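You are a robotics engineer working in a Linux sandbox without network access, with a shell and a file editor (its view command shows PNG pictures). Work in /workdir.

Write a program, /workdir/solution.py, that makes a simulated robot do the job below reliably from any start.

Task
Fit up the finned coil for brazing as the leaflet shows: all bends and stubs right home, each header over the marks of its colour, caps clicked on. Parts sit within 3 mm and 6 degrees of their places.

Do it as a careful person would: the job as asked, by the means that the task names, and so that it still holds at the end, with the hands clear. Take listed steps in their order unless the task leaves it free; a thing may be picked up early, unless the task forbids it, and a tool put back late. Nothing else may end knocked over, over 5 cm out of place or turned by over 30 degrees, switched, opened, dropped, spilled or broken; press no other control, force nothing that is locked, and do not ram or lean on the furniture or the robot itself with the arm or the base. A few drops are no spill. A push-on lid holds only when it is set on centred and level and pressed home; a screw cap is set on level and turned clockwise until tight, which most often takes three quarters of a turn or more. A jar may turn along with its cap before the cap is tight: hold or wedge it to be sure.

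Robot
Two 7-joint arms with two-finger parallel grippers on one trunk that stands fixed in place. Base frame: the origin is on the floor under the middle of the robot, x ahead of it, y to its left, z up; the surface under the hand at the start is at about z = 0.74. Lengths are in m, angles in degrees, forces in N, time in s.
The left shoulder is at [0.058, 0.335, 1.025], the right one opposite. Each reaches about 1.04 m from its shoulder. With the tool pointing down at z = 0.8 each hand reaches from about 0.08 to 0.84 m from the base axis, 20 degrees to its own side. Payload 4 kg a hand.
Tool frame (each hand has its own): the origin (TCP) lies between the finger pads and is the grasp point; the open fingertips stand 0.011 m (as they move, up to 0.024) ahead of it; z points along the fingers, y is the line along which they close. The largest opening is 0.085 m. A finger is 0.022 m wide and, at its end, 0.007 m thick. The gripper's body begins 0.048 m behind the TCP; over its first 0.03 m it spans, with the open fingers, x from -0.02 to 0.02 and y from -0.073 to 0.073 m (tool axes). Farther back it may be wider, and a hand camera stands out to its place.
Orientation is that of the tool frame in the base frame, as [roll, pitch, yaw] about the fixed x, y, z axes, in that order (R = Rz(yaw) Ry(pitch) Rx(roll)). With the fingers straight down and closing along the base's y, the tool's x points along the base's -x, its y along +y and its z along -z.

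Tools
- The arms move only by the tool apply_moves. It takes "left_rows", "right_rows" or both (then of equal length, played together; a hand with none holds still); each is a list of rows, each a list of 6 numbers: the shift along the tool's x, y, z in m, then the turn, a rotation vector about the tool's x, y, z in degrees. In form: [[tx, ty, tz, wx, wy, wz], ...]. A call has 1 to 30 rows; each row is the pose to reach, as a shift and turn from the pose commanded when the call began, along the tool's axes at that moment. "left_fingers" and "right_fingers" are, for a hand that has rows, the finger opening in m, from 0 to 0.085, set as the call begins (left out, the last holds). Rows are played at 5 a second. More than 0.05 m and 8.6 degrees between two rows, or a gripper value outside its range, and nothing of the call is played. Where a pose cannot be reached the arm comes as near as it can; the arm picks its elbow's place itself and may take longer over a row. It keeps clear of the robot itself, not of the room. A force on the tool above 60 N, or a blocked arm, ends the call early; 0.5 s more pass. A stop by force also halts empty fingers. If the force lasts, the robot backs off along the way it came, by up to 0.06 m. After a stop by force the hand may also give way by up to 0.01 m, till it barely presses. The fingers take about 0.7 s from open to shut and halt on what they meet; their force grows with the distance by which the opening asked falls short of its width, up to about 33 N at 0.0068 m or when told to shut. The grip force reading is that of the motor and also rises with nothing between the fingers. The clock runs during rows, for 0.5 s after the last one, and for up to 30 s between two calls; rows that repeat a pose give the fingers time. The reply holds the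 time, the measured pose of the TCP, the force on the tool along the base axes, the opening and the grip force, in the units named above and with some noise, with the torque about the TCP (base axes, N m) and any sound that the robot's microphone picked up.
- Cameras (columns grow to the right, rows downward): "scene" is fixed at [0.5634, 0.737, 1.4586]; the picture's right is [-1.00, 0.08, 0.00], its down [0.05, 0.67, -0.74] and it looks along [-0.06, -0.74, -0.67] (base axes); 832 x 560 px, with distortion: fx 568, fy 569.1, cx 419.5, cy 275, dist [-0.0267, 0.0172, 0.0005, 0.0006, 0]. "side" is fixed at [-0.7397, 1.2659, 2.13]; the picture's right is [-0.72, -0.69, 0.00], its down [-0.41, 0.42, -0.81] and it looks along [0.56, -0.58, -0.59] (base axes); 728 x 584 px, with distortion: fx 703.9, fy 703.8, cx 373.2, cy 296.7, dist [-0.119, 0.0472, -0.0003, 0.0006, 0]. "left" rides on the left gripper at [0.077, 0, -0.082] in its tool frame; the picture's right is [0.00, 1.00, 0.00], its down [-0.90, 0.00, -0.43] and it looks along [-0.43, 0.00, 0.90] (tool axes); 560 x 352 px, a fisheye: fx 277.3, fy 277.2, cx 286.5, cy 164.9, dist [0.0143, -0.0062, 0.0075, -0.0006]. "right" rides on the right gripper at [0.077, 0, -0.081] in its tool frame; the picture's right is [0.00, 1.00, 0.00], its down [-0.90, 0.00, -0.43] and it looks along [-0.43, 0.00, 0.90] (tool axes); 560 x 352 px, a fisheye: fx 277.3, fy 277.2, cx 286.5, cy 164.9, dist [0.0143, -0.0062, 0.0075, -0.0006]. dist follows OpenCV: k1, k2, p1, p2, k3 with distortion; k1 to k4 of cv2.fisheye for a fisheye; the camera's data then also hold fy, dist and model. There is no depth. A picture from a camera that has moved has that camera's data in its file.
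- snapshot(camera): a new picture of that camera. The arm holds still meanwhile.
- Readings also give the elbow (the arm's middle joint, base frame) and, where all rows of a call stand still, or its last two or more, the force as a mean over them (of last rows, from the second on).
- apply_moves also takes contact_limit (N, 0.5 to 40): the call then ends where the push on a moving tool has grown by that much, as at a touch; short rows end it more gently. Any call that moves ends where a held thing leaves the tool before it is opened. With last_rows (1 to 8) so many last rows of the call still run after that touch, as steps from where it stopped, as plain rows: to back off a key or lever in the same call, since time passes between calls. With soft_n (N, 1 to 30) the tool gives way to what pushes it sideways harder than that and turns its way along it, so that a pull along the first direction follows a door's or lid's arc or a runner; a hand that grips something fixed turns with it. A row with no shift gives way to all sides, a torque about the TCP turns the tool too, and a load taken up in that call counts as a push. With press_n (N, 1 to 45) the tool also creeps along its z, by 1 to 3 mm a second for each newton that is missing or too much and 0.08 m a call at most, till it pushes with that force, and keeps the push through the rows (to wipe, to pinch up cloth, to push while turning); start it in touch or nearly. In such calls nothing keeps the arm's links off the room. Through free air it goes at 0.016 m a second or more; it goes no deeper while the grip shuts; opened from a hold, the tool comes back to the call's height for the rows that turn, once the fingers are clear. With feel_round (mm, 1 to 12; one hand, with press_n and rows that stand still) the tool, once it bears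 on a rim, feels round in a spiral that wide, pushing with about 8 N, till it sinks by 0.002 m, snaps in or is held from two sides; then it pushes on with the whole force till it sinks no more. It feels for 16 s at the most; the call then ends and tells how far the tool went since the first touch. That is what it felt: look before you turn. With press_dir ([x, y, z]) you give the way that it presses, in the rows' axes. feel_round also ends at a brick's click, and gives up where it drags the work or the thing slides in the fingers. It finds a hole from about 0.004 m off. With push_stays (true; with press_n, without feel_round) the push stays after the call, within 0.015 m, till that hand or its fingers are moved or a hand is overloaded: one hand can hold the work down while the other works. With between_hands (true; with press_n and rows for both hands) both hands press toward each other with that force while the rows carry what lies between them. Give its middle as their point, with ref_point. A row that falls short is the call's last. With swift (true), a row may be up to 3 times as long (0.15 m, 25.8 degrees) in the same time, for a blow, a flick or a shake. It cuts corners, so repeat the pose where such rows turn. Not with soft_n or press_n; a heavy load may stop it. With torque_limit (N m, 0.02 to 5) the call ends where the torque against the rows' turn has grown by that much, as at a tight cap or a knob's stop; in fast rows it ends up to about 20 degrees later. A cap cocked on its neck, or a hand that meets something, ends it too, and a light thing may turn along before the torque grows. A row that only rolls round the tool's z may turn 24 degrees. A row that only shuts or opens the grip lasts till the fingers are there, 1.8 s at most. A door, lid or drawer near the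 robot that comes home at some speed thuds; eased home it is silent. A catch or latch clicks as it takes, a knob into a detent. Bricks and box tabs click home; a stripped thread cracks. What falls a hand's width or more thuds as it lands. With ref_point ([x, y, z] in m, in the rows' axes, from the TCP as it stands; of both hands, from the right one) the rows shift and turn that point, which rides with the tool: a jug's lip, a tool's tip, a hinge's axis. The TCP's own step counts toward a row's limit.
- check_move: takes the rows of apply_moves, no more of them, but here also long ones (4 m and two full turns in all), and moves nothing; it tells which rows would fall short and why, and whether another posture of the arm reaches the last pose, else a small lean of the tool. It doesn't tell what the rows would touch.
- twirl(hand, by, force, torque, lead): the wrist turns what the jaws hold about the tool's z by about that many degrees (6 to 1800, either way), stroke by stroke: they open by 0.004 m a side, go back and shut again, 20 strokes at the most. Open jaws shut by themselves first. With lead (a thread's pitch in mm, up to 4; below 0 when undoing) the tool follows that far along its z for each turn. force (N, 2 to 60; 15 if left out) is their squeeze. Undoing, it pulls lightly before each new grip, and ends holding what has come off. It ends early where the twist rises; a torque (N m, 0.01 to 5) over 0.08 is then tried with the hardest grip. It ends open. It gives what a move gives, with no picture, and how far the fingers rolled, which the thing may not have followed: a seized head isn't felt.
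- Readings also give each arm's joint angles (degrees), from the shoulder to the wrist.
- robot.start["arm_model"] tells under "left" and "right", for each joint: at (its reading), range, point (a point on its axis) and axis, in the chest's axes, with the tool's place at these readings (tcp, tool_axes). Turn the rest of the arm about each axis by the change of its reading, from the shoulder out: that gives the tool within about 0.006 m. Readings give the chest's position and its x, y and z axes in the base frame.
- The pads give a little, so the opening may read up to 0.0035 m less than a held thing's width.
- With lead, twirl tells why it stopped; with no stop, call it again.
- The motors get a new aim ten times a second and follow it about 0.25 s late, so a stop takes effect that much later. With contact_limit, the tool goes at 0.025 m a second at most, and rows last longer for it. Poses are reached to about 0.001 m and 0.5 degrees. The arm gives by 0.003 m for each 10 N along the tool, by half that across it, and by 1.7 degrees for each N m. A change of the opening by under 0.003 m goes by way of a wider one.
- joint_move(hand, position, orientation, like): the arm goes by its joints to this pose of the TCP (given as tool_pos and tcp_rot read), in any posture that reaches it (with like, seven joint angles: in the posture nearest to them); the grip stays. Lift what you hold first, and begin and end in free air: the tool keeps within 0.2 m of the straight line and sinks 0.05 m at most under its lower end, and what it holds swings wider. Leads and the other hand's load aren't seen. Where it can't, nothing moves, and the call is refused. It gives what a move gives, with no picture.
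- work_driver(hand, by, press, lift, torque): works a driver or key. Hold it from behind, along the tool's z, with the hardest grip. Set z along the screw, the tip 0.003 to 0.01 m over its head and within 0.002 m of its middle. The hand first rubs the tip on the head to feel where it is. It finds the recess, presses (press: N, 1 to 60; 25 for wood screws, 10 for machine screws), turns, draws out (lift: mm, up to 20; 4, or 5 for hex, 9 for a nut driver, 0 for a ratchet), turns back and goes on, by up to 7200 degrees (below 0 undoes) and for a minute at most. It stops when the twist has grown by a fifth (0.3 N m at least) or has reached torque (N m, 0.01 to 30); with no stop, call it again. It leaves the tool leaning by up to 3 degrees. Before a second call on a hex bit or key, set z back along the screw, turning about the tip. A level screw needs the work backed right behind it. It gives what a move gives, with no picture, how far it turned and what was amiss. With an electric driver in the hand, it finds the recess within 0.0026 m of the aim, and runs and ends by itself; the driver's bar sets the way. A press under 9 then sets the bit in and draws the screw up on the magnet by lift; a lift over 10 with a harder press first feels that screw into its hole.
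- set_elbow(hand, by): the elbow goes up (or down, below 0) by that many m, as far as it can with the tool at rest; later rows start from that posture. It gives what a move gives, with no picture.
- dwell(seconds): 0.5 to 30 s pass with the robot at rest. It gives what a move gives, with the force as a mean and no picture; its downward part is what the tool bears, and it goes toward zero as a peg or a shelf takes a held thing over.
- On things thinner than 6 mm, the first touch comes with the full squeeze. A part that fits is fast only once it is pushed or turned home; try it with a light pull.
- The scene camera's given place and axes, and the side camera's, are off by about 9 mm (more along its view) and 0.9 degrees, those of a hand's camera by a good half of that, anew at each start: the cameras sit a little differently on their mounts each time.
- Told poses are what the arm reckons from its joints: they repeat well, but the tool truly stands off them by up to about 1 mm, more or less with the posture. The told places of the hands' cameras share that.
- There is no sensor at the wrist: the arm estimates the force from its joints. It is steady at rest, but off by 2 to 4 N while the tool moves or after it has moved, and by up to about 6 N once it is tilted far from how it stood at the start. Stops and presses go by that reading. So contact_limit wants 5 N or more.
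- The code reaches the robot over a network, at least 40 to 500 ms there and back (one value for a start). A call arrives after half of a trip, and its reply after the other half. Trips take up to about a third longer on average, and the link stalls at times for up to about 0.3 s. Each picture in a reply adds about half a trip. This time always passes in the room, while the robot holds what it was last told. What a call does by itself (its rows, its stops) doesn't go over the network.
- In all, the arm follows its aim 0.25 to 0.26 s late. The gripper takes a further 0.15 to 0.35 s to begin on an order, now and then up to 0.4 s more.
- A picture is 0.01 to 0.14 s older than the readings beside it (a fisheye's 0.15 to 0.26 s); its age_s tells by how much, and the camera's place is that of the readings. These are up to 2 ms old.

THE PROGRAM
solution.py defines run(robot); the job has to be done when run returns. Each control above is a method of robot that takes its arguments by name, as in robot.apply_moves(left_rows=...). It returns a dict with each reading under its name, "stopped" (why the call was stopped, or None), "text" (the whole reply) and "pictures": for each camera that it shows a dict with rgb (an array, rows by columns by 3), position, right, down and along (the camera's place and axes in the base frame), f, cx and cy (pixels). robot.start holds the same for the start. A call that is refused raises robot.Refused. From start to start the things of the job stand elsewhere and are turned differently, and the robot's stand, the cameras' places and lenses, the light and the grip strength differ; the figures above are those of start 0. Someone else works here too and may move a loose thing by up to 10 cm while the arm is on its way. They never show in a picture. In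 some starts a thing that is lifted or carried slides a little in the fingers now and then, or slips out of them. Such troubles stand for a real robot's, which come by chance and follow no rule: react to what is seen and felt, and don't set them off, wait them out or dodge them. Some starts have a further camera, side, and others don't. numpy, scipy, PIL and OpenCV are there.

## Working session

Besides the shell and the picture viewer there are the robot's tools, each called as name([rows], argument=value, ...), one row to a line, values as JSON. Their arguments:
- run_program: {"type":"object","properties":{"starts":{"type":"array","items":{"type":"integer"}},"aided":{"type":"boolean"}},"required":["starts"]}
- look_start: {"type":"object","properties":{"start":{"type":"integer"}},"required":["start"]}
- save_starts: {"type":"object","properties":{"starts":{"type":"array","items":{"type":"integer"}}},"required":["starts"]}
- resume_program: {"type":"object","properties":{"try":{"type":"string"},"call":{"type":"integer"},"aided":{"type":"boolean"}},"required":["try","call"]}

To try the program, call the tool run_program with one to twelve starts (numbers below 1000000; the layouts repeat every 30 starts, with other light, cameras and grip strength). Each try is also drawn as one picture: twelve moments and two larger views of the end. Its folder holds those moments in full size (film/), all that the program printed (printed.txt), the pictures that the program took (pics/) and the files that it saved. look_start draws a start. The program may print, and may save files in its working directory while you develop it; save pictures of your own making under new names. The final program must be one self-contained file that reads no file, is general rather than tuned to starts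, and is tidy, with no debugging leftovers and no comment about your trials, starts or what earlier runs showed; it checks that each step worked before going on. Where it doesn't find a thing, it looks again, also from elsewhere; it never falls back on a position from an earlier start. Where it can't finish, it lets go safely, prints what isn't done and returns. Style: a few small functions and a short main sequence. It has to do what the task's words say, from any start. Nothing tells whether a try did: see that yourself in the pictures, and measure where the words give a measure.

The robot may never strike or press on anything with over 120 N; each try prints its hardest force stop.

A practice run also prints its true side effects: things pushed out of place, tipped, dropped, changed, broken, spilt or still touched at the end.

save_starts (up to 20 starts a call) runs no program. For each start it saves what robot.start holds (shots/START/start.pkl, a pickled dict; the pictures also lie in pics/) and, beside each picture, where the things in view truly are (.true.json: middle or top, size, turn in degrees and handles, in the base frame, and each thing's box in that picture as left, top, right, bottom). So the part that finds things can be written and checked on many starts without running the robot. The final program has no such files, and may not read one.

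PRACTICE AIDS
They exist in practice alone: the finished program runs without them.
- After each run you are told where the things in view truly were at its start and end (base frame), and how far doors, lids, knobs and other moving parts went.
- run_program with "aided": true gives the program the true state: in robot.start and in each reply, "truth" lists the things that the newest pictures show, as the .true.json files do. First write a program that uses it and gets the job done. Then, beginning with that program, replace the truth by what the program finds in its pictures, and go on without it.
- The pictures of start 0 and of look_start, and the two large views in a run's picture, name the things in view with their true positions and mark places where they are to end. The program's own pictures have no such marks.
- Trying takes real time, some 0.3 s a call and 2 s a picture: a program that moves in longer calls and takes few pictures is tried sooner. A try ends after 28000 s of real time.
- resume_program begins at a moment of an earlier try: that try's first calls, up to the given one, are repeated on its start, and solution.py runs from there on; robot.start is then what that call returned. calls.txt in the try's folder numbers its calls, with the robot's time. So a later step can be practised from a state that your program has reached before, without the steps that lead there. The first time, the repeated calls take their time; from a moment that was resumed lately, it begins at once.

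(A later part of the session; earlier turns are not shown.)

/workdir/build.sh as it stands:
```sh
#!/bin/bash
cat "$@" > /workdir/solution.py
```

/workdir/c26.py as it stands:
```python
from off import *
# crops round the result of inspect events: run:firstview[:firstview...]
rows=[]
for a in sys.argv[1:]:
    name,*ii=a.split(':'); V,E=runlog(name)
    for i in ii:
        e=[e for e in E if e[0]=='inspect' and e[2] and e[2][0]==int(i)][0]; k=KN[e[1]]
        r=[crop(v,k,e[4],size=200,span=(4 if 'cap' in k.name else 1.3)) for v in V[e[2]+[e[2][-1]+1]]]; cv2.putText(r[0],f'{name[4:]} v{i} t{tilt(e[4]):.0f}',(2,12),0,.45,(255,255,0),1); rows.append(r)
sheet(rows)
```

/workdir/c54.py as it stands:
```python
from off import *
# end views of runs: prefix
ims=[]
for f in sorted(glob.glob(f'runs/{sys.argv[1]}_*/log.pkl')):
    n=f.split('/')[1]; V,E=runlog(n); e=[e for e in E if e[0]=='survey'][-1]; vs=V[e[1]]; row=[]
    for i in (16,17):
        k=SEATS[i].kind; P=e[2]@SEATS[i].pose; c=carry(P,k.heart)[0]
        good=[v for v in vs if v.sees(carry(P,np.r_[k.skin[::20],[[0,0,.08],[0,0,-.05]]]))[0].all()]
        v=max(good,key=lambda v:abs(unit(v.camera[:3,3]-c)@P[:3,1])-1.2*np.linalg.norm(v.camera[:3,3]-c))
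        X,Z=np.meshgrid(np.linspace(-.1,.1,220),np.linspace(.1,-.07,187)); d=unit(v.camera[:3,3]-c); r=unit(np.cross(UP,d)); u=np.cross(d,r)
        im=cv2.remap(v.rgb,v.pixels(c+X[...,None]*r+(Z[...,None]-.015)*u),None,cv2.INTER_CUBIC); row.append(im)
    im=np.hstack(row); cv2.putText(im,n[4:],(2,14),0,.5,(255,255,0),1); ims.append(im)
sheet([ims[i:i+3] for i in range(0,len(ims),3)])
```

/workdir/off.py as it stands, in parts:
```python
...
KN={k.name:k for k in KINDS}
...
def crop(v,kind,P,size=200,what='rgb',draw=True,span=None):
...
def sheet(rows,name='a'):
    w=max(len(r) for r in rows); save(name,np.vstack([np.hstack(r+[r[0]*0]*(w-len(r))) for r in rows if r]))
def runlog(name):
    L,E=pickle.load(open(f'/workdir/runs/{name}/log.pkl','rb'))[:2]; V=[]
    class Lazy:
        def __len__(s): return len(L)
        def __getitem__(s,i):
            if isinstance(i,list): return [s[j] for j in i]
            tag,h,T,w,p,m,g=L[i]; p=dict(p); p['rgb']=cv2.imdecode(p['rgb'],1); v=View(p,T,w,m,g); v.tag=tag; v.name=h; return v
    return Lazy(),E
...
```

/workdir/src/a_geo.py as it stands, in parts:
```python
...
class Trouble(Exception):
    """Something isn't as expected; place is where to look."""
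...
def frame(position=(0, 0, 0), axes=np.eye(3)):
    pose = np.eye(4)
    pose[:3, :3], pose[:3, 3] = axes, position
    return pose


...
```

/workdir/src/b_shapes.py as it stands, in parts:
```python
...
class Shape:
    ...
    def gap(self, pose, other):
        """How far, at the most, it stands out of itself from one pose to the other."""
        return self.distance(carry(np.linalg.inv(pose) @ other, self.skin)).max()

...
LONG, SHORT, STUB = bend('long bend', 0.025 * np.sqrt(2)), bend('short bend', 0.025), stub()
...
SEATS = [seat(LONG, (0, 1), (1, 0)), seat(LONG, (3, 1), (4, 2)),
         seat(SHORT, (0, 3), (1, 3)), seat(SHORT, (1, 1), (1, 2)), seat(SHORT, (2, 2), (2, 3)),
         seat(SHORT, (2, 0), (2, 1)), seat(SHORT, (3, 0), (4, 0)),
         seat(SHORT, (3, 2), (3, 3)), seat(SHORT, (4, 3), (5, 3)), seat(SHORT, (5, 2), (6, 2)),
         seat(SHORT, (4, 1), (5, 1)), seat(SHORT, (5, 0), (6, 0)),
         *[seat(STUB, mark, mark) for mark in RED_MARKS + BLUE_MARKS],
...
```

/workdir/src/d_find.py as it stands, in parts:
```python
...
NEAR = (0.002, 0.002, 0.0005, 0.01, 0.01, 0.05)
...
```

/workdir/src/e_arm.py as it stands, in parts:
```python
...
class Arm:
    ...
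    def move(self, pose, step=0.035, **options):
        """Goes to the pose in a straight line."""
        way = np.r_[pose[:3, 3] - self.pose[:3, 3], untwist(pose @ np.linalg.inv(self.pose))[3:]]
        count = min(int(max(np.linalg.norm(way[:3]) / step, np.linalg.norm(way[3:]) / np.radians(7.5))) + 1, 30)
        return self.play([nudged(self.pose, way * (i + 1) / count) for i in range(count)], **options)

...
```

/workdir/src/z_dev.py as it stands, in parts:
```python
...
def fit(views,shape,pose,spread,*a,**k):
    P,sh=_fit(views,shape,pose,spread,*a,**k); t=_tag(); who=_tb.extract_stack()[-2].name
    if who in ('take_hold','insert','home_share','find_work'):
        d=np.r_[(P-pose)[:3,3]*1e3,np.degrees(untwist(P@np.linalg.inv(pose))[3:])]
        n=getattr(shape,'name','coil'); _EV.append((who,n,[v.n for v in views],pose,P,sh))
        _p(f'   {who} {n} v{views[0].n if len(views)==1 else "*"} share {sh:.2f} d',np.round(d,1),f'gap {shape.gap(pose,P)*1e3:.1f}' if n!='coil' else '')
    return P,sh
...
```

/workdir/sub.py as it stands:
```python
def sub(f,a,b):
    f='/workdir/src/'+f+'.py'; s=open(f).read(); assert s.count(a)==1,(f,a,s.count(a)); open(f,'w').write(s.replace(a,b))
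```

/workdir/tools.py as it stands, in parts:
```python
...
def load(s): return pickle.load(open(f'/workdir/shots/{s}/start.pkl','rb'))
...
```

run_program(starts=[36,37,38,39,40,44,61])

```text
start 36: the program ran to its end; ended at 1492 s after 981 calls; force stops 0; side effects: none; picture: runs/023_start36/film.png
truly, at the start (base frame, m): finned coil middle [0.607, 0.088, 0.792], turned -94.0 degrees; short bend middle [0.387, 0.456, 0.772], turned 60.0 degrees; short bend middle [0.424, 0.37, 0.776], turned -90.0 degrees; short bend middle [0.486, 0.47, 0.776], turned -90.0 degrees; short bend middle [0.486, 0.37, 0.776], turned -90.0 degrees; short bend middle [0.548, 0.47, 0.776], turned -90.0 degrees; short bend middle [0.548, 0.37, 0.776], turned -90.0 degrees; short bend middle [0.61, 0.47, 0.776], turned -90.0 degrees; short bend middle [0.61, 0.37, 0.776], turned -90.0 degrees; short bend middle [0.672, 0.47, 0.776], turned -90.0 degrees; short bend middle [0.672, 0.37, 0.776], turned -90.0 degrees; long bend middle [0.424, -0.19, 0.776], turned -90.0 degrees; long bend middle [0.482, -0.19, 0.776], turned -90.0 degrees; stub tube middle [0.565, -0.33, 0.78], turned 116.0 degrees; stub tube middle [0.374, 0.198, 0.771], turned 75.0 degrees; stub tube middle [0.616, -0.319, 0.78], turned 96.0 degrees
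truly, at the end (base frame, m): finned coil middle [0.607, 0.088, 0.792], turned -94.0 degrees; short bend middle [0.523, -0.032, 0.857], turned 86.0 degrees; short bend middle [0.691, 0.207, 0.857], turned -94.0 degrees; short bend middle [0.66, 0.134, 0.857], turned -4.0 degrees; short bend middle [0.614, 0.187, 0.857], turned -4.0 degrees; short bend middle [0.561, 0.141, 0.857], turned -4.0 degrees; short bend middle [0.577, 0.015, 0.857], turned 86.0 degrees; short bend middle [0.657, 0.084, 0.857], turned -4.0 degrees; short bend middle [0.676, 0.008, 0.857], turned -94.0 degrees; short bend middle [0.623, -0.039, 0.857], turned -94.0 degrees; short bend middle [0.53, 0.068, 0.857], turned 86.0 degrees; long bend middle [0.605, 0.063, 0.857], turned -49.0 degrees; long bend middle [0.566, 0.216, 0.857], turned 41.0 degrees; stub tube middle [0.643, 0.235, 0.861], turned -103.0 degrees; stub tube middle [0.543, 0.243, 0.861], turned -22.0 degrees; stub tube middle [0.671, -0.067, 0.861], turned 146.0 degrees
All parts are home.
views 107 real 1655 cpu 48 mem 388 elbow -0.42

start 37: the program ran to its end; ended at 1484 s after 1056 calls; force stops 0; side effects: none; picture: runs/023_start37/film.png
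truly, at the start (base frame, m): finned coil middle [0.539, 0.028, 0.792], turned -90.0 degrees; short bend middle [0.424, 0.42, 0.776], turned -90.0 degrees; short bend middle [0.424, 0.32, 0.776], turned -90.0 degrees; short bend middle [0.486, 0.42, 0.776], turned -90.0 degrees; short bend middle [0.486, 0.32, 0.776], turned -90.0 degrees; short bend middle [0.548, 0.42, 0.776], turned -90.0 degrees; short bend middle [0.548, 0.32, 0.776], turned -90.0 degrees; short bend middle [0.61, 0.42, 0.776], turned -90.0 degrees; short bend middle [0.61, 0.32, 0.776], turned -90.0 degrees; short bend middle [0.672, 0.42, 0.776], turned -90.0 degrees; short bend middle [0.672, 0.32, 0.776], turned -90.0 degrees; long bend middle [0.424, -0.24, 0.776], turned -90.0 degrees; long bend middle [0.482, -0.24, 0.776], turned -90.0 degrees; stub tube middle [0.375, -0.258, 0.771], turned -44.0 degrees; stub tube middle [0.592, -0.443, 0.771], turned -23.0 degrees; stub tube middle [0.737, -0.377, 0.748], turned -80.0 degrees
truly, at the end (base frame, m): finned coil middle [0.539, 0.028, 0.792], turned -90.0 degrees; short bend middle [0.589, 0.028, 0.857], turned -180.0 degrees; short bend middle [0.614, 0.153, 0.857], turned -90.0 degrees; short bend middle [0.464, 0.003, 0.857], turned -90.0 degrees; short bend middle [0.489, 0.078, 0.857], turned 0.0 degrees; short bend middle [0.614, -0.047, 0.857], turned 90.0 degrees; short bend middle [0.589, 0.078, 0.857], turned 180.0 degrees; short bend middle [0.464, -0.097, 0.857], turned -90.0 degrees; short bend middle [0.514, -0.047, 0.857], turned -90.0 degrees; short bend middle [0.564, -0.097, 0.857], turned -90.0 degrees; short bend middle [0.539, 0.128, 0.857], turned 0.0 degrees; long bend middle [0.539, 0.003, 0.857], turned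 -45.0 degrees; long bend middle [0.489, 0.153, 0.857], turned -135.0 degrees; stub tube middle [0.464, 0.178, 0.861], turned 34.0 degrees; stub tube middle [0.564, 0.178, 0.861], turned 124.0 degrees; stub tube middle [0.614, -0.122, 0.861], turned 71.0 degrees
All parts are home.
views 113 real 1671 cpu 49 mem 389 elbow -0.49

start 38: the program ran to its end; ended at 1508 s after 982 calls; force stops 0; side effects: none; picture: runs/023_start38/film.png
truly, at the start (base frame, m): finned coil middle [0.497, 0.107, 0.792], turned -93.0 degrees; short bend middle [0.324, 0.47, 0.776], turned -90.0 degrees; short bend middle [0.324, 0.37, 0.776], turned -90.0 degrees; short bend middle [0.386, 0.47, 0.776], turned -90.0 degrees; short bend middle [0.386, 0.37, 0.776], turned -90.0 degrees; short bend middle [0.448, 0.47, 0.776], turned -90.0 degrees; short bend middle [0.448, 0.37, 0.776], turned -90.0 degrees; short bend middle [0.51, 0.47, 0.776], turned -90.0 degrees; short bend middle [0.51, 0.37, 0.776], turned -90.0 degrees; short bend middle [0.572, 0.47, 0.776], turned -90.0 degrees; short bend middle [0.572, 0.37, 0.776], turned -90.0 degrees; long bend middle [0.29, -0.187, 0.772], turned -27.0 degrees; long bend middle [0.382, -0.19, 0.776], turned -90.0 degrees; stub tube middle [0.461, -0.126, 0.78], turned 26.0 degrees; stub tube middle [0.278, -0.378, 0.771], turned 160.0 degrees; stub tube middle [0.325, -0.087, 0.771], turned 90.0 degrees
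truly, at the end (base frame, m): finned coil middle [0.497, 0.106, 0.792], turned -93.0 degrees; short bend middle [0.467, 0.033, 0.857], turned 87.0 degrees; short bend middle [0.42, 0.086, 0.857], turned 87.0 degrees; short bend middle [0.547, 0.103, 0.857], turned 177.0 degrees; short bend middle [0.503, 0.206, 0.857], turned 177.0 degrees; short bend middle [0.45, 0.159, 0.857], turned 177.0 degrees; short bend middle [0.414, -0.014, 0.857], turned -94.0 degrees; short bend middle [0.55, 0.153, 0.857], turned -3.0 degrees; short bend middle [0.567, 0.027, 0.857], turned 86.0 degrees; short bend middle [0.514, -0.02, 0.857], turned -94.0 degrees; short bend middle [0.579, 0.227, 0.857], turned 87.0 degrees; long bend middle [0.495, 0.081, 0.857], turned 132.0 degrees; long bend middle [0.454, 0.234, 0.857], turned 41.0 degrees; stub tube middle [0.431, 0.261, 0.861], turned 84.0 degrees; stub tube middle [0.563, -0.048, 0.861], turned -177.0 degrees; stub tube middle [0.531, 0.254, 0.861], turned -150.0 degrees
All parts are home.
views 107 real 1652 cpu 48 mem 385 elbow -0.40

start 39: the program ran to its end; ended at 1352 s after 996 calls; force stops 0; side effects: none; picture: runs/023_start39/film.png
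truly, at the start (base frame, m): finned coil middle [0.422, 0.09, 0.792], turned -91.0 degrees; short bend middle [0.252, 0.46, 0.776], turned -84.0 degrees; short bend middle [0.263, 0.36, 0.776], turned -84.0 degrees; short bend middle [0.313, 0.467, 0.776], turned -84.0 degrees; short bend middle [0.324, 0.367, 0.776], turned -84.0 degrees; short bend middle [0.375, 0.473, 0.776], turned -84.0 degrees; short bend middle [0.386, 0.374, 0.776], turned -84.0 degrees; short bend middle [0.437, 0.48, 0.776], turned -84.0 degrees; short bend middle [0.448, 0.381, 0.776], turned -84.0 degrees; short bend middle [0.498, 0.487, 0.776], turned -84.0 degrees; short bend middle [0.509, 0.388, 0.776], turned -84.0 degrees; long bend middle [0.274, -0.19, 0.776], turned -90.0 degrees; long bend middle [0.332, -0.19, 0.776], turned -90.0 degrees; stub tube middle [0.269, -0.052, 0.771], turned -19.0 degrees; stub tube middle [0.228, -0.041, 0.771], turned 160.0 degrees; stub tube middle [0.268, 0.021, 0.771], turned -27.0 degrees
truly, at the end (base frame, m): finned coil middle [0.422, 0.09, 0.792], turned -91.0 degrees; short bend middle [0.396, 0.015, 0.857], turned -91.0 degrees; short bend middle [0.345, -0.034, 0.857], turned -91.0 degrees; short bend middle [0.496, 0.013, 0.857], turned 89.0 degrees; short bend middle [0.445, -0.036, 0.857], turned 89.0 degrees; short bend middle [0.472, 0.089, 0.857], turned -1.0 degrees; short bend middle [0.424, 0.19, 0.857], turned 179.0 degrees; short bend middle [0.373, 0.141, 0.857], turned -1.0 degrees; short bend middle [0.474, 0.139, 0.857], turned -1.0 degrees; short bend middle [0.347, 0.066, 0.857], turned -91.0 degrees; short bend middle [0.5, 0.213, 0.857], turned -91.0 degrees; long bend middle [0.422, 0.065, 0.857], turned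 -46.0 degrees; long bend middle [0.375, 0.216, 0.857], turned 44.0 degrees; stub tube middle [0.494, -0.062, 0.861], turned -3.0 degrees; stub tube middle [0.45, 0.239, 0.861], turned -85.0 degrees; stub tube middle [0.35, 0.241, 0.861], turned 88.0 degrees
All parts are home.
views 103 real 1450 cpu 45 mem 385 elbow -0.36

start 40: the program ran to its end; ended at 1623 s after 1015 calls; force stops 0; side effects: none; picture: runs/023_start40/film.png
truly, at the start (base frame, m): finned coil middle [0.425, 0.103, 0.792], turned -96.0 degrees; short bend middle [0.324, 0.47, 0.776], turned -90.0 degrees; short bend middle [0.324, 0.37, 0.776], turned -90.0 degrees; short bend middle [0.386, 0.47, 0.776], turned -90.0 degrees; short bend middle [0.386, 0.37, 0.776], turned -90.0 degrees; short bend middle [0.448, 0.47, 0.776], turned -90.0 degrees; short bend middle [0.448, 0.37, 0.776], turned -90.0 degrees; short bend middle [0.51, 0.47, 0.776], turned -90.0 degrees; short bend middle [0.51, 0.37, 0.776], turned -90.0 degrees; short bend middle [0.572, 0.47, 0.776], turned -90.0 degrees; short bend middle [0.572, 0.37, 0.776], turned -90.0 degrees; long bend middle [0.28, -0.195, 0.772], turned 119.0 degrees; long bend middle [0.382, -0.19, 0.776], turned -90.0 degrees; stub tube middle [0.627, 0.164, 0.771], turned 50.0 degrees; stub tube middle [0.371, -0.408, 0.771], turned -61.0 degrees; stub tube middle [0.642, -0.061, 0.771], turned 57.0 degrees
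truly, at the end (base frame, m): finned coil middle [0.425, 0.103, 0.792], turned -96.0 degrees; short bend middle [0.475, 0.097, 0.857], turned 174.0 degrees; short bend middle [0.381, 0.157, 0.857], turned 174.0 degrees; short bend middle [0.338, -0.014, 0.857], turned 84.0 degrees; short bend middle [0.348, 0.086, 0.857], turned 84.0 degrees; short bend middle [0.393, 0.031, 0.857], turned 84.0 degrees; short bend middle [0.513, 0.219, 0.857], turned -96.0 degrees; short bend middle [0.437, -0.024, 0.857], turned 84.0 degrees; short bend middle [0.48, 0.147, 0.857], turned 174.0 degrees; short bend middle [0.492, 0.02, 0.857], turned 84.0 degrees; short bend middle [0.435, 0.202, 0.857], turned 174.0 degrees; long bend middle [0.423, 0.078, 0.857], turned -51.0 degrees; long bend middle [0.388, 0.232, 0.857], turned 39.0 degrees; stub tube middle [0.366, 0.26, 0.861], turned 121.0 degrees; stub tube middle [0.385, -0.044, 0.861], turned -22.0 degrees; stub tube middle [0.466, 0.249, 0.861], turned -141.0 degrees
All parts are home.
views 113 real 1644 cpu 47 mem 383 elbow -0.39

start 44: the program ran to its end; ended at 1616 s after 1095 calls; force stops 0; side effects: none; picture: runs/023_start44/film.png
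truly, at the start (base frame, m): finned coil middle [0.402, 0.134, 0.792], turned -91.0 degrees; short bend middle [0.269, 0.52, 0.776], turned -93.0 degrees; short bend middle [0.264, 0.42, 0.776], turned -93.0 degrees; short bend middle [0.331, 0.517, 0.776], turned -93.0 degrees; short bend middle [0.326, 0.417, 0.776], turned -93.0 degrees; short bend middle [0.393, 0.514, 0.776], turned -93.0 degrees; short bend middle [0.388, 0.414, 0.776], turned -93.0 degrees; short bend middle [0.455, 0.511, 0.776], turned -93.0 degrees; short bend middle [0.45, 0.411, 0.776], turned -93.0 degrees; short bend middle [0.517, 0.507, 0.776], turned -93.0 degrees; short bend middle [0.512, 0.407, 0.776], turned -93.0 degrees; long bend middle [0.274, -0.14, 0.776], turned -90.0 degrees; long bend middle [0.332, -0.14, 0.776], turned -90.0 degrees; stub tube middle [0.484, -0.281, 0.78], turned 160.0 degrees; stub tube middle [0.48, -0.351, 0.771], turned -101.0 degrees; stub tube middle [0.358, -0.334, 0.771], turned 14.0 degrees
truly, at the end (base frame, m): finned coil middle [0.402, 0.134, 0.792], turned -91.0 degrees; short bend middle [0.375, 0.06, 0.857], turned 89.0 degrees; short bend middle [0.324, 0.011, 0.857], turned -91.0 degrees; short bend middle [0.475, 0.057, 0.857], turned 89.0 degrees; short bend middle [0.424, 0.009, 0.857], turned -91.0 degrees; short bend middle [0.327, 0.111, 0.857], turned 89.0 degrees; short bend middle [0.404, 0.234, 0.857], turned 179.0 degrees; short bend middle [0.453, 0.183, 0.857], turned -1.0 degrees; short bend middle [0.353, 0.185, 0.857], turned -1.0 degrees; short bend middle [0.452, 0.133, 0.857], turned -1.0 degrees; short bend middle [0.48, 0.258, 0.857], turned -91.0 degrees; long bend middle [0.355, 0.26, 0.857], turned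 44.0 degrees; long bend middle [0.401, 0.109, 0.857], turned -46.0 degrees; stub tube middle [0.331, 0.286, 0.861], turned 24.0 degrees; stub tube middle [0.374, -0.015, 0.861], turned -60.0 degrees; stub tube middle [0.431, 0.283, 0.861], turned -80.0 degrees
All parts are home.
views 114 real 1679 cpu 51 mem 380 elbow -0.36

start 61: the program ran to its end; ended at 2837 s after 1902 calls; force stops 0; side effects: none; picture: runs/023_start61/film.png
truly, at the start (base frame, m): finned coil middle [0.539, 0.148, 0.792], turned -169.0 degrees; short bend middle [0.374, 0.457, 0.776], turned -90.0 degrees; short bend middle [0.346, 0.352, 0.772], turned -2.0 degrees; short bend middle [0.436, 0.457, 0.776], turned -90.0 degrees; short bend middle [0.436, 0.357, 0.776], turned -90.0 degrees; short bend middle [0.498, 0.457, 0.776], turned -90.0 degrees; short bend middle [0.498, 0.357, 0.776], turned -90.0 degrees; short bend middle [0.56, 0.457, 0.776], turned -90.0 degrees; short bend middle [0.56, 0.357, 0.776], turned -90.0 degrees; short bend middle [0.622, 0.457, 0.776], turned -90.0 degrees; short bend middle [0.622, 0.357, 0.776], turned -90.0 degrees; long bend middle [0.374, -0.19, 0.776], turned -90.0 degrees; long bend middle [0.432, -0.19, 0.776], turned -90.0 degrees; stub tube middle [0.322, -0.074, 0.771], turned -31.0 degrees; stub tube middle [0.587, -0.366, 0.748], turned 3.0 degrees; stub tube middle [0.38, -0.37, 0.748], turned -173.0 degrees
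truly, at the end (base frame, m): finned coil middle [0.539, 0.148, 0.792], turned -169.0 degrees; short bend middle [0.421, 0.1, 0.857], turned -169.0 degrees; short bend middle [0.461, 0.159, 0.857], turned 11.0 degrees; short bend middle [0.5, 0.217, 0.857], turned -169.0 degrees; short bend middle [0.598, 0.109, 0.857], turned 101.0 degrees; short bend middle [0.579, 0.207, 0.857], turned 101.0 degrees; short bend middle [0.548, 0.099, 0.857], turned -79.0 degrees; short bend middle [0.402, 0.198, 0.857], turned 11.0 degrees; short bend middle [0.637, 0.167, 0.857], turned 101.0 degrees; short bend middle [0.48, 0.06, 0.857], turned 11.0 degrees; short bend middle [0.676, 0.098, 0.857], turned 11.0 degrees; long bend middle [0.515, 0.143, 0.857], turned -124.0 degrees; long bend middle [0.652, 0.221, 0.857], turned -34.0 degrees; stub tube middle [0.672, 0.25, 0.861], turned -23.0 degrees; stub tube middle [0.387, 0.144, 0.861], turned -136.0 degrees; stub tube middle [0.406, 0.046, 0.861], turned -53.0 degrees
Looking again: the left arm was held up, or lost its load
Looking again: a stub is not where it was
Looking again: a stub is not where it was
Looking again: a stub is not where it was
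All parts are home.
views 244 real 2682 cpu 131 mem 423 elbow -0.39
```

```bash
cd /workdir; grep -v "home_share\|lower insert\|release/grip\|push_home" runs/023_start61/dev.txt | sed -n '/seat 12/,$p' | cut -c1-260 | head -90; python c54.py '02[23]'
```

```text
seat 12 stub left cost 8.8 direct True from [ 0.3226 -0.0736  0.7395] lean 0 tool lean 0/0 w 0.016 home z 0.8877 real 1174
   take_hold stub v82 share 0.51 d [ 0.1 -0.4 -0.  -0.1  0.1 -0. ] gap 0.4
      1052.0 take_hold/grip [ 0.3224 -0.0737  0.7973] F [1.5, -1.4, 0.4] w 0.0156  
   insert coil v83 share 0.67 d [-0.3 -1.   0.   0.  -0.  -0.1] 
seat 13 stub right cost 10.3 direct True from [ 0.6853 -0.2992  0.7389] lean 0 tool lean 30/30 w 0.016 home z 0.8869 real 1217
   take_hold stub v84 share 0.34 d [ 0.   1.4 -0.  -0.  -0.  -0. ] gap 1.4
TROUBLE a stub is not where it was [ 0.68532005 -0.29918079  0.76991619] after v 84
   find_work coil v* share 0.74 d [-0.7 -1.5  0.   0.  -0.  -1. ] 
SURVEY v85-113 filled 13 loose 7 real 1467 [('stub', [0.586, -0.334, 0.747], 90), ('stub', [0.376, -0.338, 0.748], 90), ('red cap', [0.347, -0.339, 0.746], 19), ('blue cap', [0.432, -0.291, 0.761], 0)]
seat 13 stub right cost 12.5 direct True from [ 0.6854 -0.2995  0.7382] lean 0 tool lean 30/30 w 0.016 home z 0.8869 real 1468
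   take_hold stub v114 share 0.27 d [ 0.5  1.7  0.  -0.   0.1 -0. ] gap 1.8
TROUBLE a stub is not where it was [ 0.68536138 -0.29951256  0.76924689] after v 114
   find_work coil v* share 0.74 d [ 4.3  3.3  0.   0.  -0.   1.9] 
SURVEY v115-143 filled 13 loose 7 real 1724 [('stub', [0.586, -0.335, 0.748], 90), ('stub', [0.376, -0.338, 0.748], 90), ('red cap', [0.347, -0.339, 0.744], 23), ('blue cap', [0.432, -0.291, 0.761], 0)]
seat 13 stub right cost 12.4 direct True from [ 0.6855 -0.2994  0.738 ] lean 0 tool lean 30/30 w 0.016 home z 0.8869 real 1725
   take_hold stub v144 share 0.43 d [ 0.2  3.1  0.  -0.  -0.   0. ] gap 3.1
TROUBLE a stub is not where it was [ 0.68545045 -0.29938146  0.76902907] after v 144
   find_work coil v* share 0.76 d [ 4.2 -1.5  0.   0.  -0.  -1.1] 
SURVEY v145-173 filled 13 loose 7 real 1948 [('stub', [0.586, -0.335, 0.747], 90), ('stub', [0.376, -0.338, 0.748], 90), ('red cap', [0.347, -0.339, 0.744], 23), ('blue cap', [0.433, -0.291, 0.761], 0)]
seat 13 stub right cost 15.7 direct True from [ 0.6853 -0.2994  0.7383] lean 0 tool lean 30/30 w 0.016 home z 0.8930 real 1949
   take_hold stub v174 share 0.77 d [ 0.5 -0.9 -0.1 -0.2  0.1 -0. ] gap 1.0
      1960.2 take_hold/grip [ 0.6857 -0.2946  0.8014] F [-1.2, -2.6, -0.1] w 0.0156  
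   insert coil v175 share 0.80 d [-1.3 -0.9  0.  -0.  -0.  -0. ] 
   inspect stub v176-180 lean 90 90 gap 0.6
seat 14 stub right cost 35.4 direct False from [ 0.586  -0.3344  0.7473] lean 90 tool lean 0/0 w 0.016 home z 0.7655 real 2026
   take_hold stub v181 share 0.78 d [ 0.9 -0.4 -0.1  0.1  0.  -0.2] gap 0.8
      2045.1 take_hold/grip [ 0.5887 -0.3851  0.7647] F [-0.3, -2.0, 0.3] w 0.0156  
   lower set_down -0.7 off [0.5 0.1]
   inspect stub v182-186 lean 90 90 gap 0.7
seat 14 stub left cost 23.6 direct True from [ 0.5479 -0.0181  0.7473] lean 90 tool lean 45/45 w 0.016 home z 0.8882 real 2086
   take_hold stub v187 share 0.90 d [ 0.3 -1.1  0.   0.  -0.  -0.5] gap 0.9
      2139.5 take_hold/grip [ 0.5069 -0.0603  0.7652] F [-0.1, -2.3, 3.6] w 0.0156  
   insert coil v188 share 0.78 d [-0.1 -0.6  0.   0.   0.  -0.1] 
   inspect stub v189-193 lean 90 90 gap 0.3
seat 15 stub right cost 37.7 direct False from [ 0.3764 -0.3378  0.7475] lean 90 tool lean 0/0 w 0.016 home z 0.7655 real 2176
   take_hold stub v194 share 0.82 d [-0.9  0.2 -0.1 -0.  -0.   0.1] gap 0.9
      2244.7 take_hold/grip [ 0.3814 -0.3774  0.7647] F [-0.3, 0.6, 0.3] w 0.0156  
   lower set_down -0.5 off [-0.4 -0.1]
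   inspect stub v195-199 lean 90 90 gap 1.7
seat 15 stub right cost 20.5 direct True from [ 0.3772 -0.4072  0.7475] lean 90 tool lean 45/45 w 0.016 home z 0.8782 real 2240
   take_hold stub v200 share 0.53 d [-1.1 -0.   0.  -0.  -0.1 -0.8] gap 1.2
      2323.6 take_hold/grip [ 0.4241 -0.4086  0.7658] F [-1.3, 0.1, 0.9] w 0.0156  
   insert coil v201 share 0.79 d [ 1.2 -0.2  0.   0.   0.   0.1] 
seat 16 red header left cost 14.2 direct True from [ 0.5542 -0.2296  0.7498] lean 0 tool lean 15/15 w 0.022 home z 0.9201 real 2276
   take_hold red header v202 share 0.71 d [ 0.   1.1 -0.1  0.2  0.1 -0.2] gap 1.1
      2384.9 take_hold/grip [ 0.5538 -0.2245  0.7909] F [0.4, -4.0, 2.0] w 0.0216  
   insert coil v203 share 0.75 d [ 0.1 -0.2 -0.   0.   0.  -0. ] 
seat 17 blue header right cost 11.0 direct True from [ 0.6352 -0.1994  0.7496] lean 0 tool lean 30/30 w 0.028 home z 0.9213 real 2331
   take_hold blue header v204 share 0.74 d [ 0.1 -0.2  0.4 -0.2  0.1  0.3] gap 0.7
      2440.8 take_hold/grip [ 0.6316 -0.2056  0.7935] F [-1.1, -0.6, 1.4] w 0.0281  
   insert coil v205 share 0.75 d [ 1.  -0.3 -0.  -0.   0.   0.1] 
   inspect red cap v206-210 lean 23 39 gap 3.6
seat 18 red cap right cost 18.8 direct True from [ 0.3484 -0.3373  0.7451] lean 39 tool lean 6/45 w 0.022 home z 0.9467 real 2399
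   take_hold red cap v211 share 0.61 d [ 0.  -0.2  0.  -0.   0.  -0. ] gap 0.2
      2522.8 take_hold/grip [ 0.3487 -0.341   0.7686] F [-1.6, -3.0, 1.2] w 0.0213  
   insert coil v212 share 0.71 d [ 0.2 -0.3  0.  -0.  -0.   0.2] 
   inspect blue cap v213-217 lean 0 0 gap 1.0
seat 19 blue cap right cost 17.0 direct True from [ 0.4318 -0.2908  0.7601] lean 0 tool lean 15/15 w 0.022 home z 0.9599 real 2481
   take_hold blue cap v218 share 0.82 d [0.5 0.1 0.  0.  0.  0. ] gap 0.6
      2608.1 take_hold/grip [ 0.4323 -0.2961  0.7873] F [0.1, 0.4, 1.4] w 0.0228  
   insert coil v219 share 0.72 d [ 0.9 -0.1  0.  -0.   0.   0.1] 
      2625.7 insert/feel_in [0.3986 0.0914 0.9596] F [-0.4, 0.5, 1.4] w 0.0216 in row 18 (right hand): the force on the tool changed by as much as snap
   find_work coil v* share 0.73 d [ 4.4 -1.6  0.   0.  -0.  -1. ] 
SURVEY v220-243 filled 20 loose 0 real 2666 []
```

View /workdir/tmp/a.png

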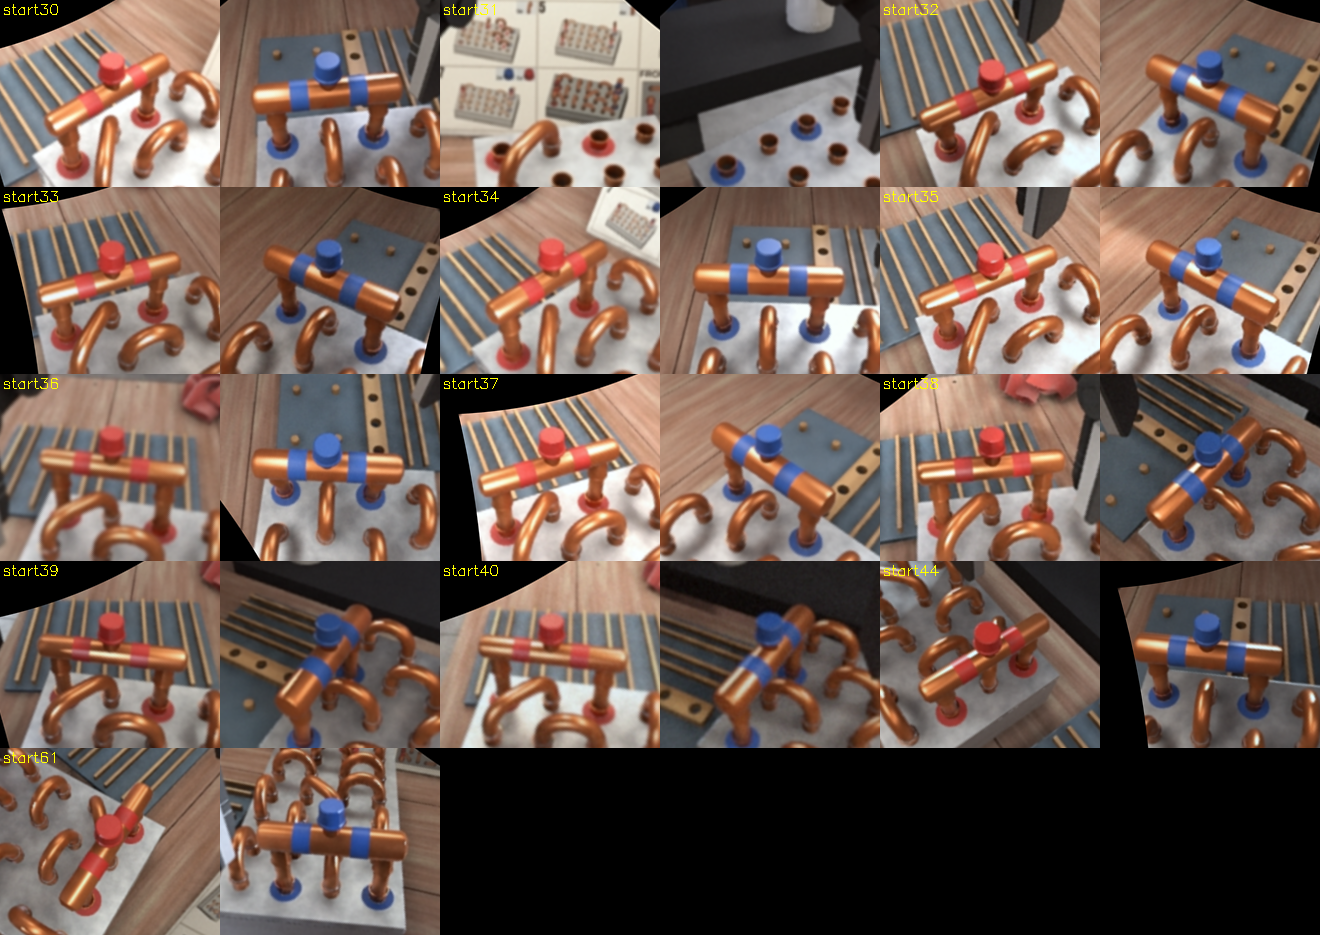

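```bash
cd /workdir && cat > c59.py <<'EOF'
from off import *
rows=[]
for a in sys.argv[1:]:
    name,*ii=a.split(':'); V,E=runlog(name)
    for i in ii:
        e=[e for e in E if e[0]=='take_hold' and e[2]==[int(i)]][0]; k=KN[e[1]]; v=V[int(i)]
        r=[crop(v,k,e[3],size=300,draw=False),crop(v,k,e[3],size=300),crop(v,k,e[4],size=300),cv2.resize(v.lens['rgb'],(300,300))]
        cv2.putText(r[0],f'{name[4:]} v{i} {e[5]:.2f}',(2,12),0,.45,(255,255,0),1); rows.append(r)
sheet(rows)
EOF
python c59.py 023_start61:84:114:144:82; grep -A7 "seat 18" runs/023_start61/dev.txt | cut -c1-200; grep -h "take_hold stub v" runs/02[0-3]*/dev.txt | awk '{print $5}' | sort -n | tr '\n' ' '
```

```text
seat 18 red cap right cost 18.8 direct True from [ 0.3484 -0.3373  0.7451] lean 39 tool lean 6/45 w 0.022 home z 0.9467 real 2399
   take_hold red cap v211 share 0.61 d [ 0.  -0.2  0.  -0.   0.  -0. ] gap 0.2
      2522.8 take_hold/grip [ 0.3487 -0.341   0.7686] F [-1.6, -3.0, 1.2] w 0.0213  
   insert coil v212 share 0.71 d [ 0.2 -0.3  0.  -0.  -0.   0.2] 
   lower insert -0.8 off [0.1 0.1]
      2549.8 insert/push_home [0.6792 0.1918 0.9447] F [-3.8, -1.1, 18.3] w 0.0213  
      2554.3 insert/push_home [0.6812 0.1928 0.9374] F [-3.2, 0.6, 5.0] w 0.0213 in row 17 (right hand): the arm was blocked (hand on something outs snap
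      2556.4 release/grip [0.6806 0.1919 0.9376] F [-1.7, 1.2, 0.4] w 0.0367  
0.10 0.27 0.34 0.43 0.46 0.49 0.49 0.50 0.50 0.50 0.51 0.51 0.51 0.52 0.52 0.52 0.53 0.55 0.56 0.56 0.56 0.56 0.56 0.56 0.57 0.58 0.58 0.59 0.59 0.59 0.59 0.59 0.60 0.60 0.60 0.60 0.60 0.60 0.60 0.61 0.61 0.61 0.62 0.62 0.63 0.63 0.63 0.63 0.64 0.65 0.65 0.65 0.65 0.65 0.66 0.66 0.66 0.66 0.67 0.67 0.67 0.67 0.67 0.68 0.68 0.69 0.69 0.69 0.69 0.70 0.70 0.71 0.71 0.72 0.72 0.73 0.73 0.73 0.74 0.74 0.75 0.75 0.75 0.75 0.76 0.77 0.77 0.77 0.78 0.78 0.78 0.78 0.78 0.79 0.79 0.79 0.79 0.81 0.81 0.82 0.83 0.83 0.84 0.85 0.87 0.89 0.89 0.90 
```

View /workdir/tmp/a.png

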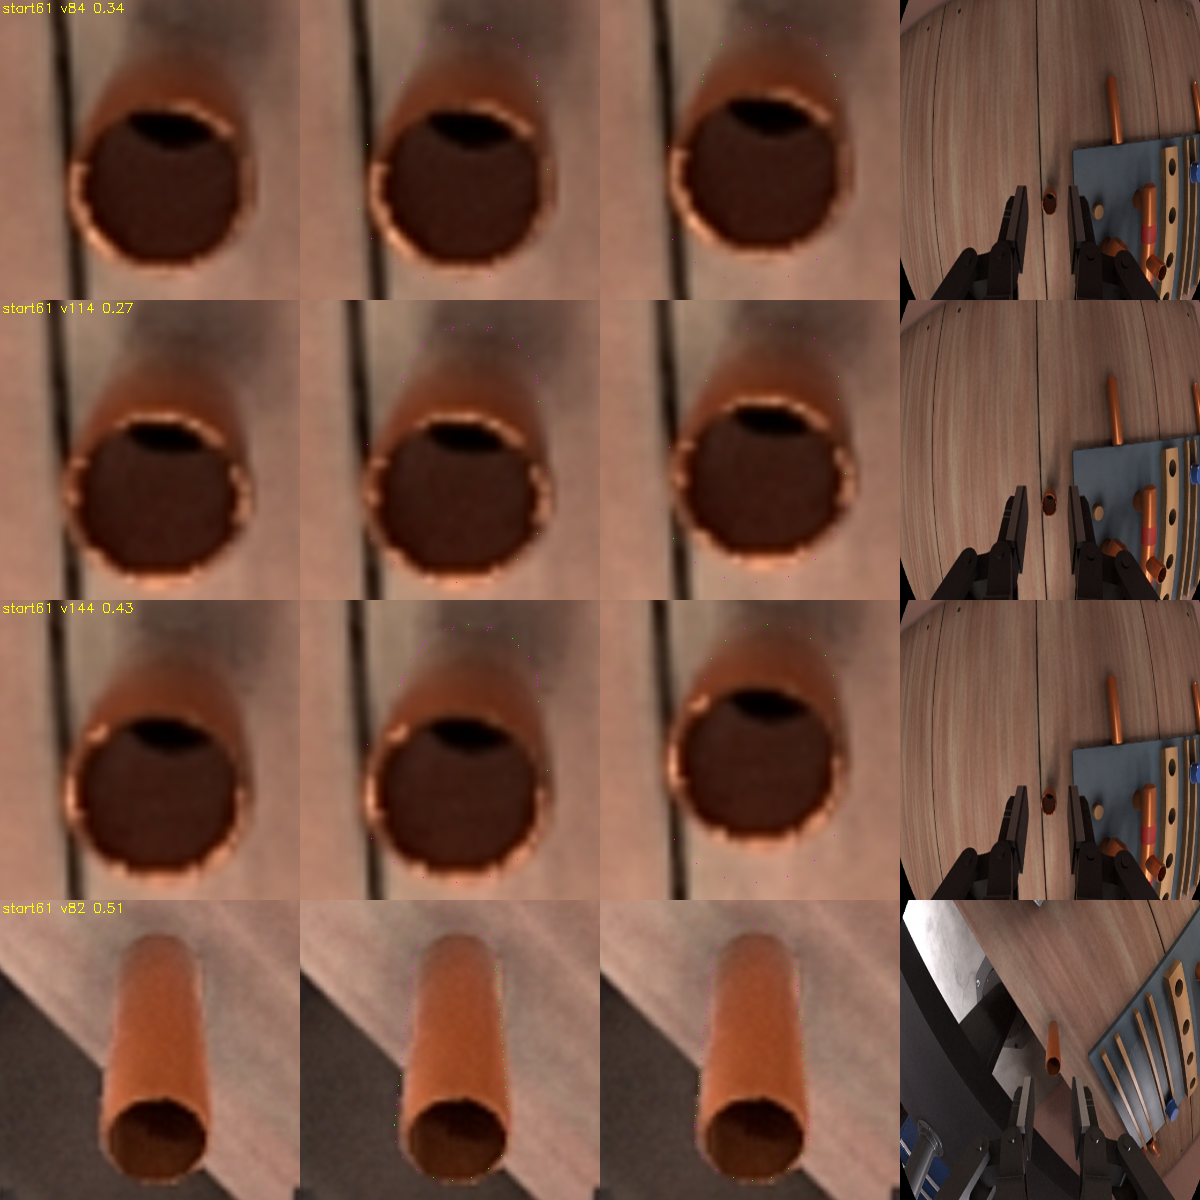

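```bash
cd /workdir && cat > c60.py <<'EOF'
from off import *
from multiprocessing import Pool
def one(name):
    V,E=runlog(name); out=[]; rng=np.random.default_rng(0)
    for e in E:
        if e[0]=='take_hold' and e[5]>.45:
            k=KN[e[1]]; v=V[e[2][0]]
            for r in (0.008,0.012,0.02,0.035):
                a=rng.uniform(0,6.28); P=frame((r*np.cos(a),r*np.sin(a),0))@e[4]
                Q,sh=fit([v],k,P,NEAR,(8,5,3,3)); out.append((k.name.split()[-1],r,sh,k.gap(Q,P),k.gap(Q,e[4])))
    return out
if __name__=='__main__':
    R=sum(Pool(2).map(one,[os.path.basename(os.path.dirname(f)) for f in glob.glob('runs/02[23]_*/log.pkl')]),[])
    for kn in ('bend','stub','header','cap'):
        for r in (0.008,0.012,0.02,0.035):
            A=np.array([x[2:] for x in R if x[0]==kn and x[1]==r]); wrong=(A[:,1]<.006)&(A[:,2]>.003)
            print(kn,r,len(A),'accepted wrongly at thr',[(t,round(float((wrong&(A[:,0]>t)).mean()),2)) for t in (.2,.25,.3,.45)])
EOF
OMP_NUM_THREADS=1 OPENBLAS_NUM_THREADS=1 python c60.py; python c26.py 023_start61:206
```

```text
bend 0.008 147 accepted wrongly at thr [(0.2, 0.83), (0.25, 0.64), (0.3, 0.39), (0.45, 0.22)]
bend 0.012 147 accepted wrongly at thr [(0.2, 0.83), (0.25, 0.54), (0.3, 0.26), (0.45, 0.11)]
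bend 0.02 147 accepted wrongly at thr [(0.2, 0.49), (0.25, 0.31), (0.3, 0.2), (0.45, 0.03)]
bend 0.035 147 accepted wrongly at thr [(0.2, 0.26), (0.25, 0.13), (0.3, 0.07), (0.45, 0.0)]
stub 0.008 52 accepted wrongly at thr [(0.2, 0.5), (0.25, 0.46), (0.3, 0.38), (0.45, 0.19)]
stub 0.012 52 accepted wrongly at thr [(0.2, 0.4), (0.25, 0.37), (0.3, 0.25), (0.45, 0.13)]
stub 0.02 52 accepted wrongly at thr [(0.2, 0.17), (0.25, 0.15), (0.3, 0.06), (0.45, 0.0)]
stub 0.035 52 accepted wrongly at thr [(0.2, 0.06), (0.25, 0.04), (0.3, 0.04), (0.45, 0.02)]
header 0.008 26 accepted wrongly at thr [(0.2, 0.42), (0.25, 0.38), (0.3, 0.38), (0.45, 0.38)]
header 0.012 26 accepted wrongly at thr [(0.2, 0.19), (0.25, 0.19), (0.3, 0.19), (0.45, 0.15)]
header 0.02 26 accepted wrongly at thr [(0.2, 0.0), (0.25, 0.0), (0.3, 0.0), (0.45, 0.0)]
header 0.035 26 accepted wrongly at thr [(0.2, 0.04), (0.25, 0.04), (0.3, 0.04), (0.45, 0.0)]
cap 0.008 27 accepted wrongly at thr [(0.2, 0.48), (0.25, 0.44), (0.3, 0.41), (0.45, 0.11)]
cap 0.012 27 accepted wrongly at thr [(0.2, 0.41), (0.25, 0.26), (0.3, 0.22), (0.45, 0.0)]
cap 0.02 27 accepted wrongly at thr [(0.2, 0.11), (0.25, 0.07), (0.3, 0.0), (0.45, 0.0)]
cap 0.035 27 accepted wrongly at thr [(0.2, 0.26), (0.25, 0.07), (0.3, 0.04), (0.45, 0.0)]
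```

View /workdir/tmp/a.png

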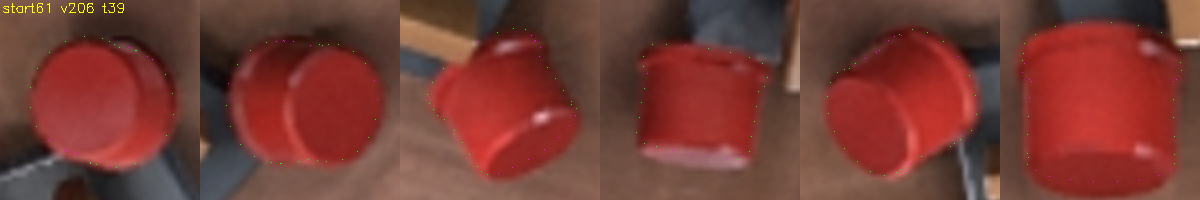

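```bash
cd /workdir && python - <<'EOF'
from sub import sub
sub('g_job','''        if share < 0.45 or part.kind.gap(pose, move.start) > 0.006:
            raise Trouble(f'a {part.kind.name} is not where it was', part.heart)
''','''        if share < (0.25 if part.kind is STUB else 0.45) or part.kind.gap(pose, move.start) > 0.006:
            raise Trouble(f'a {part.kind.name} is not where it was', part.heart)
        pose = pose if share > 0.45 else move.start
''')
EOF
cat > c61.py <<'EOF'
from off import *
import re
D=collections.defaultdict(list)
for f in sorted(glob.glob(f'runs/{sys.argv[1]}_*/log.pkl')):
    name=f.split('/')[1]; E=pickle.load(open(f,'rb'))[1]
    pend=[]
    for e in E:
        if e[0] in('take_hold','insert','find_work'): D[e[0],e[1]].append((e[5],name[9:]))
        if e[0]=='home_share': pend.append(e)
        if e[0]=='survey':
            fp=[e[2]@SEATS[i].pose for i in e[5]]
            for h in pend:
                filled=any(np.allclose(h[3],p) for p in fp)
                D['home' if filled else 'empty',h[1]].append((h[5],name[9:]))
                if filled: D['homegap',h[1]].append((-KN[h[1]].gap(h[3],h[4])*1e3,name[9:]))
            pend=[]
for k in sorted(D):
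    v=sorted(D[k],reverse=k[0]=='empty'); print(k,len(v),' '.join(f'{a:.2f}({b})' for a,b in v[:5]),f'med {v[len(v)//2][0]:.2f}')
EOF
python c61.py '02[0-3]'
```

```text
('empty', 'blue cap') 3 0.13(25) 0.13(19) 0.10(19) med 0.13
('empty', 'long bend') 31 0.38(19) 0.37(25) 0.36(33) 0.36(40) 0.34(59) med 0.14
('empty', 'red cap') 1 0.12(47) med 0.12
('empty', 'red header') 1 0.15(33) med 0.15
('empty', 'short bend') 8 0.42(47) 0.40(47) 0.39(47) 0.38(47) 0.36(47) med 0.36
('empty', 'stub') 18 0.15(26) 0.15(41) 0.14(26) 0.13(42) 0.13(26) med 0.11
('find_work', 'coil') 85 0.66(32) 0.73(25) 0.73(26) 0.73(61) 0.73(30) med 0.77
('home', 'blue cap') 23 0.76(42) 0.76(32) 0.80(39) 0.82(37) 0.83(28) med 0.85
('home', 'blue header') 4 0.68(19) 0.74(19) 0.75(25) 0.87(47) med 0.75
('home', 'long bend') 85 0.69(32) 0.76(26) 0.77(26) 0.77(26) 0.77(26) med 0.82
('home', 'red cap') 26 0.59(35) 0.59(32) 0.59(25) 0.60(25) 0.61(43) med 0.68
('home', 'red header') 1 0.76(47) med 0.76
('home', 'short bend') 488 0.68(32) 0.68(61) 0.69(26) 0.69(32) 0.69(32) med 0.81
('home', 'stub') 50 0.66(61) 0.68(42) 0.71(61) 0.73(26) 0.75(26) med 0.84
('homegap', 'blue cap') 23 -1.20(36) -0.98(38) -0.89(39) -0.84(32) -0.83(44) med -0.74
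('homegap', 'blue header') 4 -1.58(19) -1.55(19) -1.30(25) -1.20(47) med -1.30
('homegap', 'long bend') 85 -1.37(32) -1.22(61) -1.21(31) -1.21(19) -1.20(36) med -0.48
('homegap', 'red cap') 26 -1.25(19) -1.10(42) -1.05(25) -0.84(27) -0.75(19) med -0.53
('homegap', 'red header') 1 -1.14(47) med -1.14
('homegap', 'short bend') 488 -1.57(32) -1.54(25) -1.54(32) -1.48(40) -1.48(19) med -0.52
('homegap', 'stub') 50 -2.94(33) -2.90(42) -2.86(26) -2.86(41) -2.75(26) med -2.19
('insert', 'coil') 476 0.47(59) 0.47(37) 0.48(32) 0.48(34) 0.51(38) med 0.81
('take_hold', 'blue cap') 26 0.56(34) 0.58(28) 0.59(36) 0.65(43) 0.68(27) med 0.75
('take_hold', 'blue header') 25 0.63(42) 0.63(42) 0.63(33) 0.64(26) 0.65(32) med 0.71
('take_hold', 'long bend') 54 0.49(26) 0.59(32) 0.73(59) 0.73(25) 0.75(61) med 0.88
('take_hold', 'red cap') 34 0.10(47) 0.60(44) 0.61(61) 0.65(25) 0.66(40) med 0.79
('take_hold', 'red header') 25 0.63(40) 0.68(39) 0.69(42) 0.69(32) 0.69(19) med 0.73
('take_hold', 'short bend') 251 0.63(19) 0.69(25) 0.72(25) 0.72(19) 0.72(39) med 0.89
('take_hold', 'stub') 108 0.10(42) 0.27(61) 0.34(61) 0.43(61) 0.46(26) med 0.66
```

```bash
cd /workdir && ./build.sh src/*.py
```

```text
(no output)
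```

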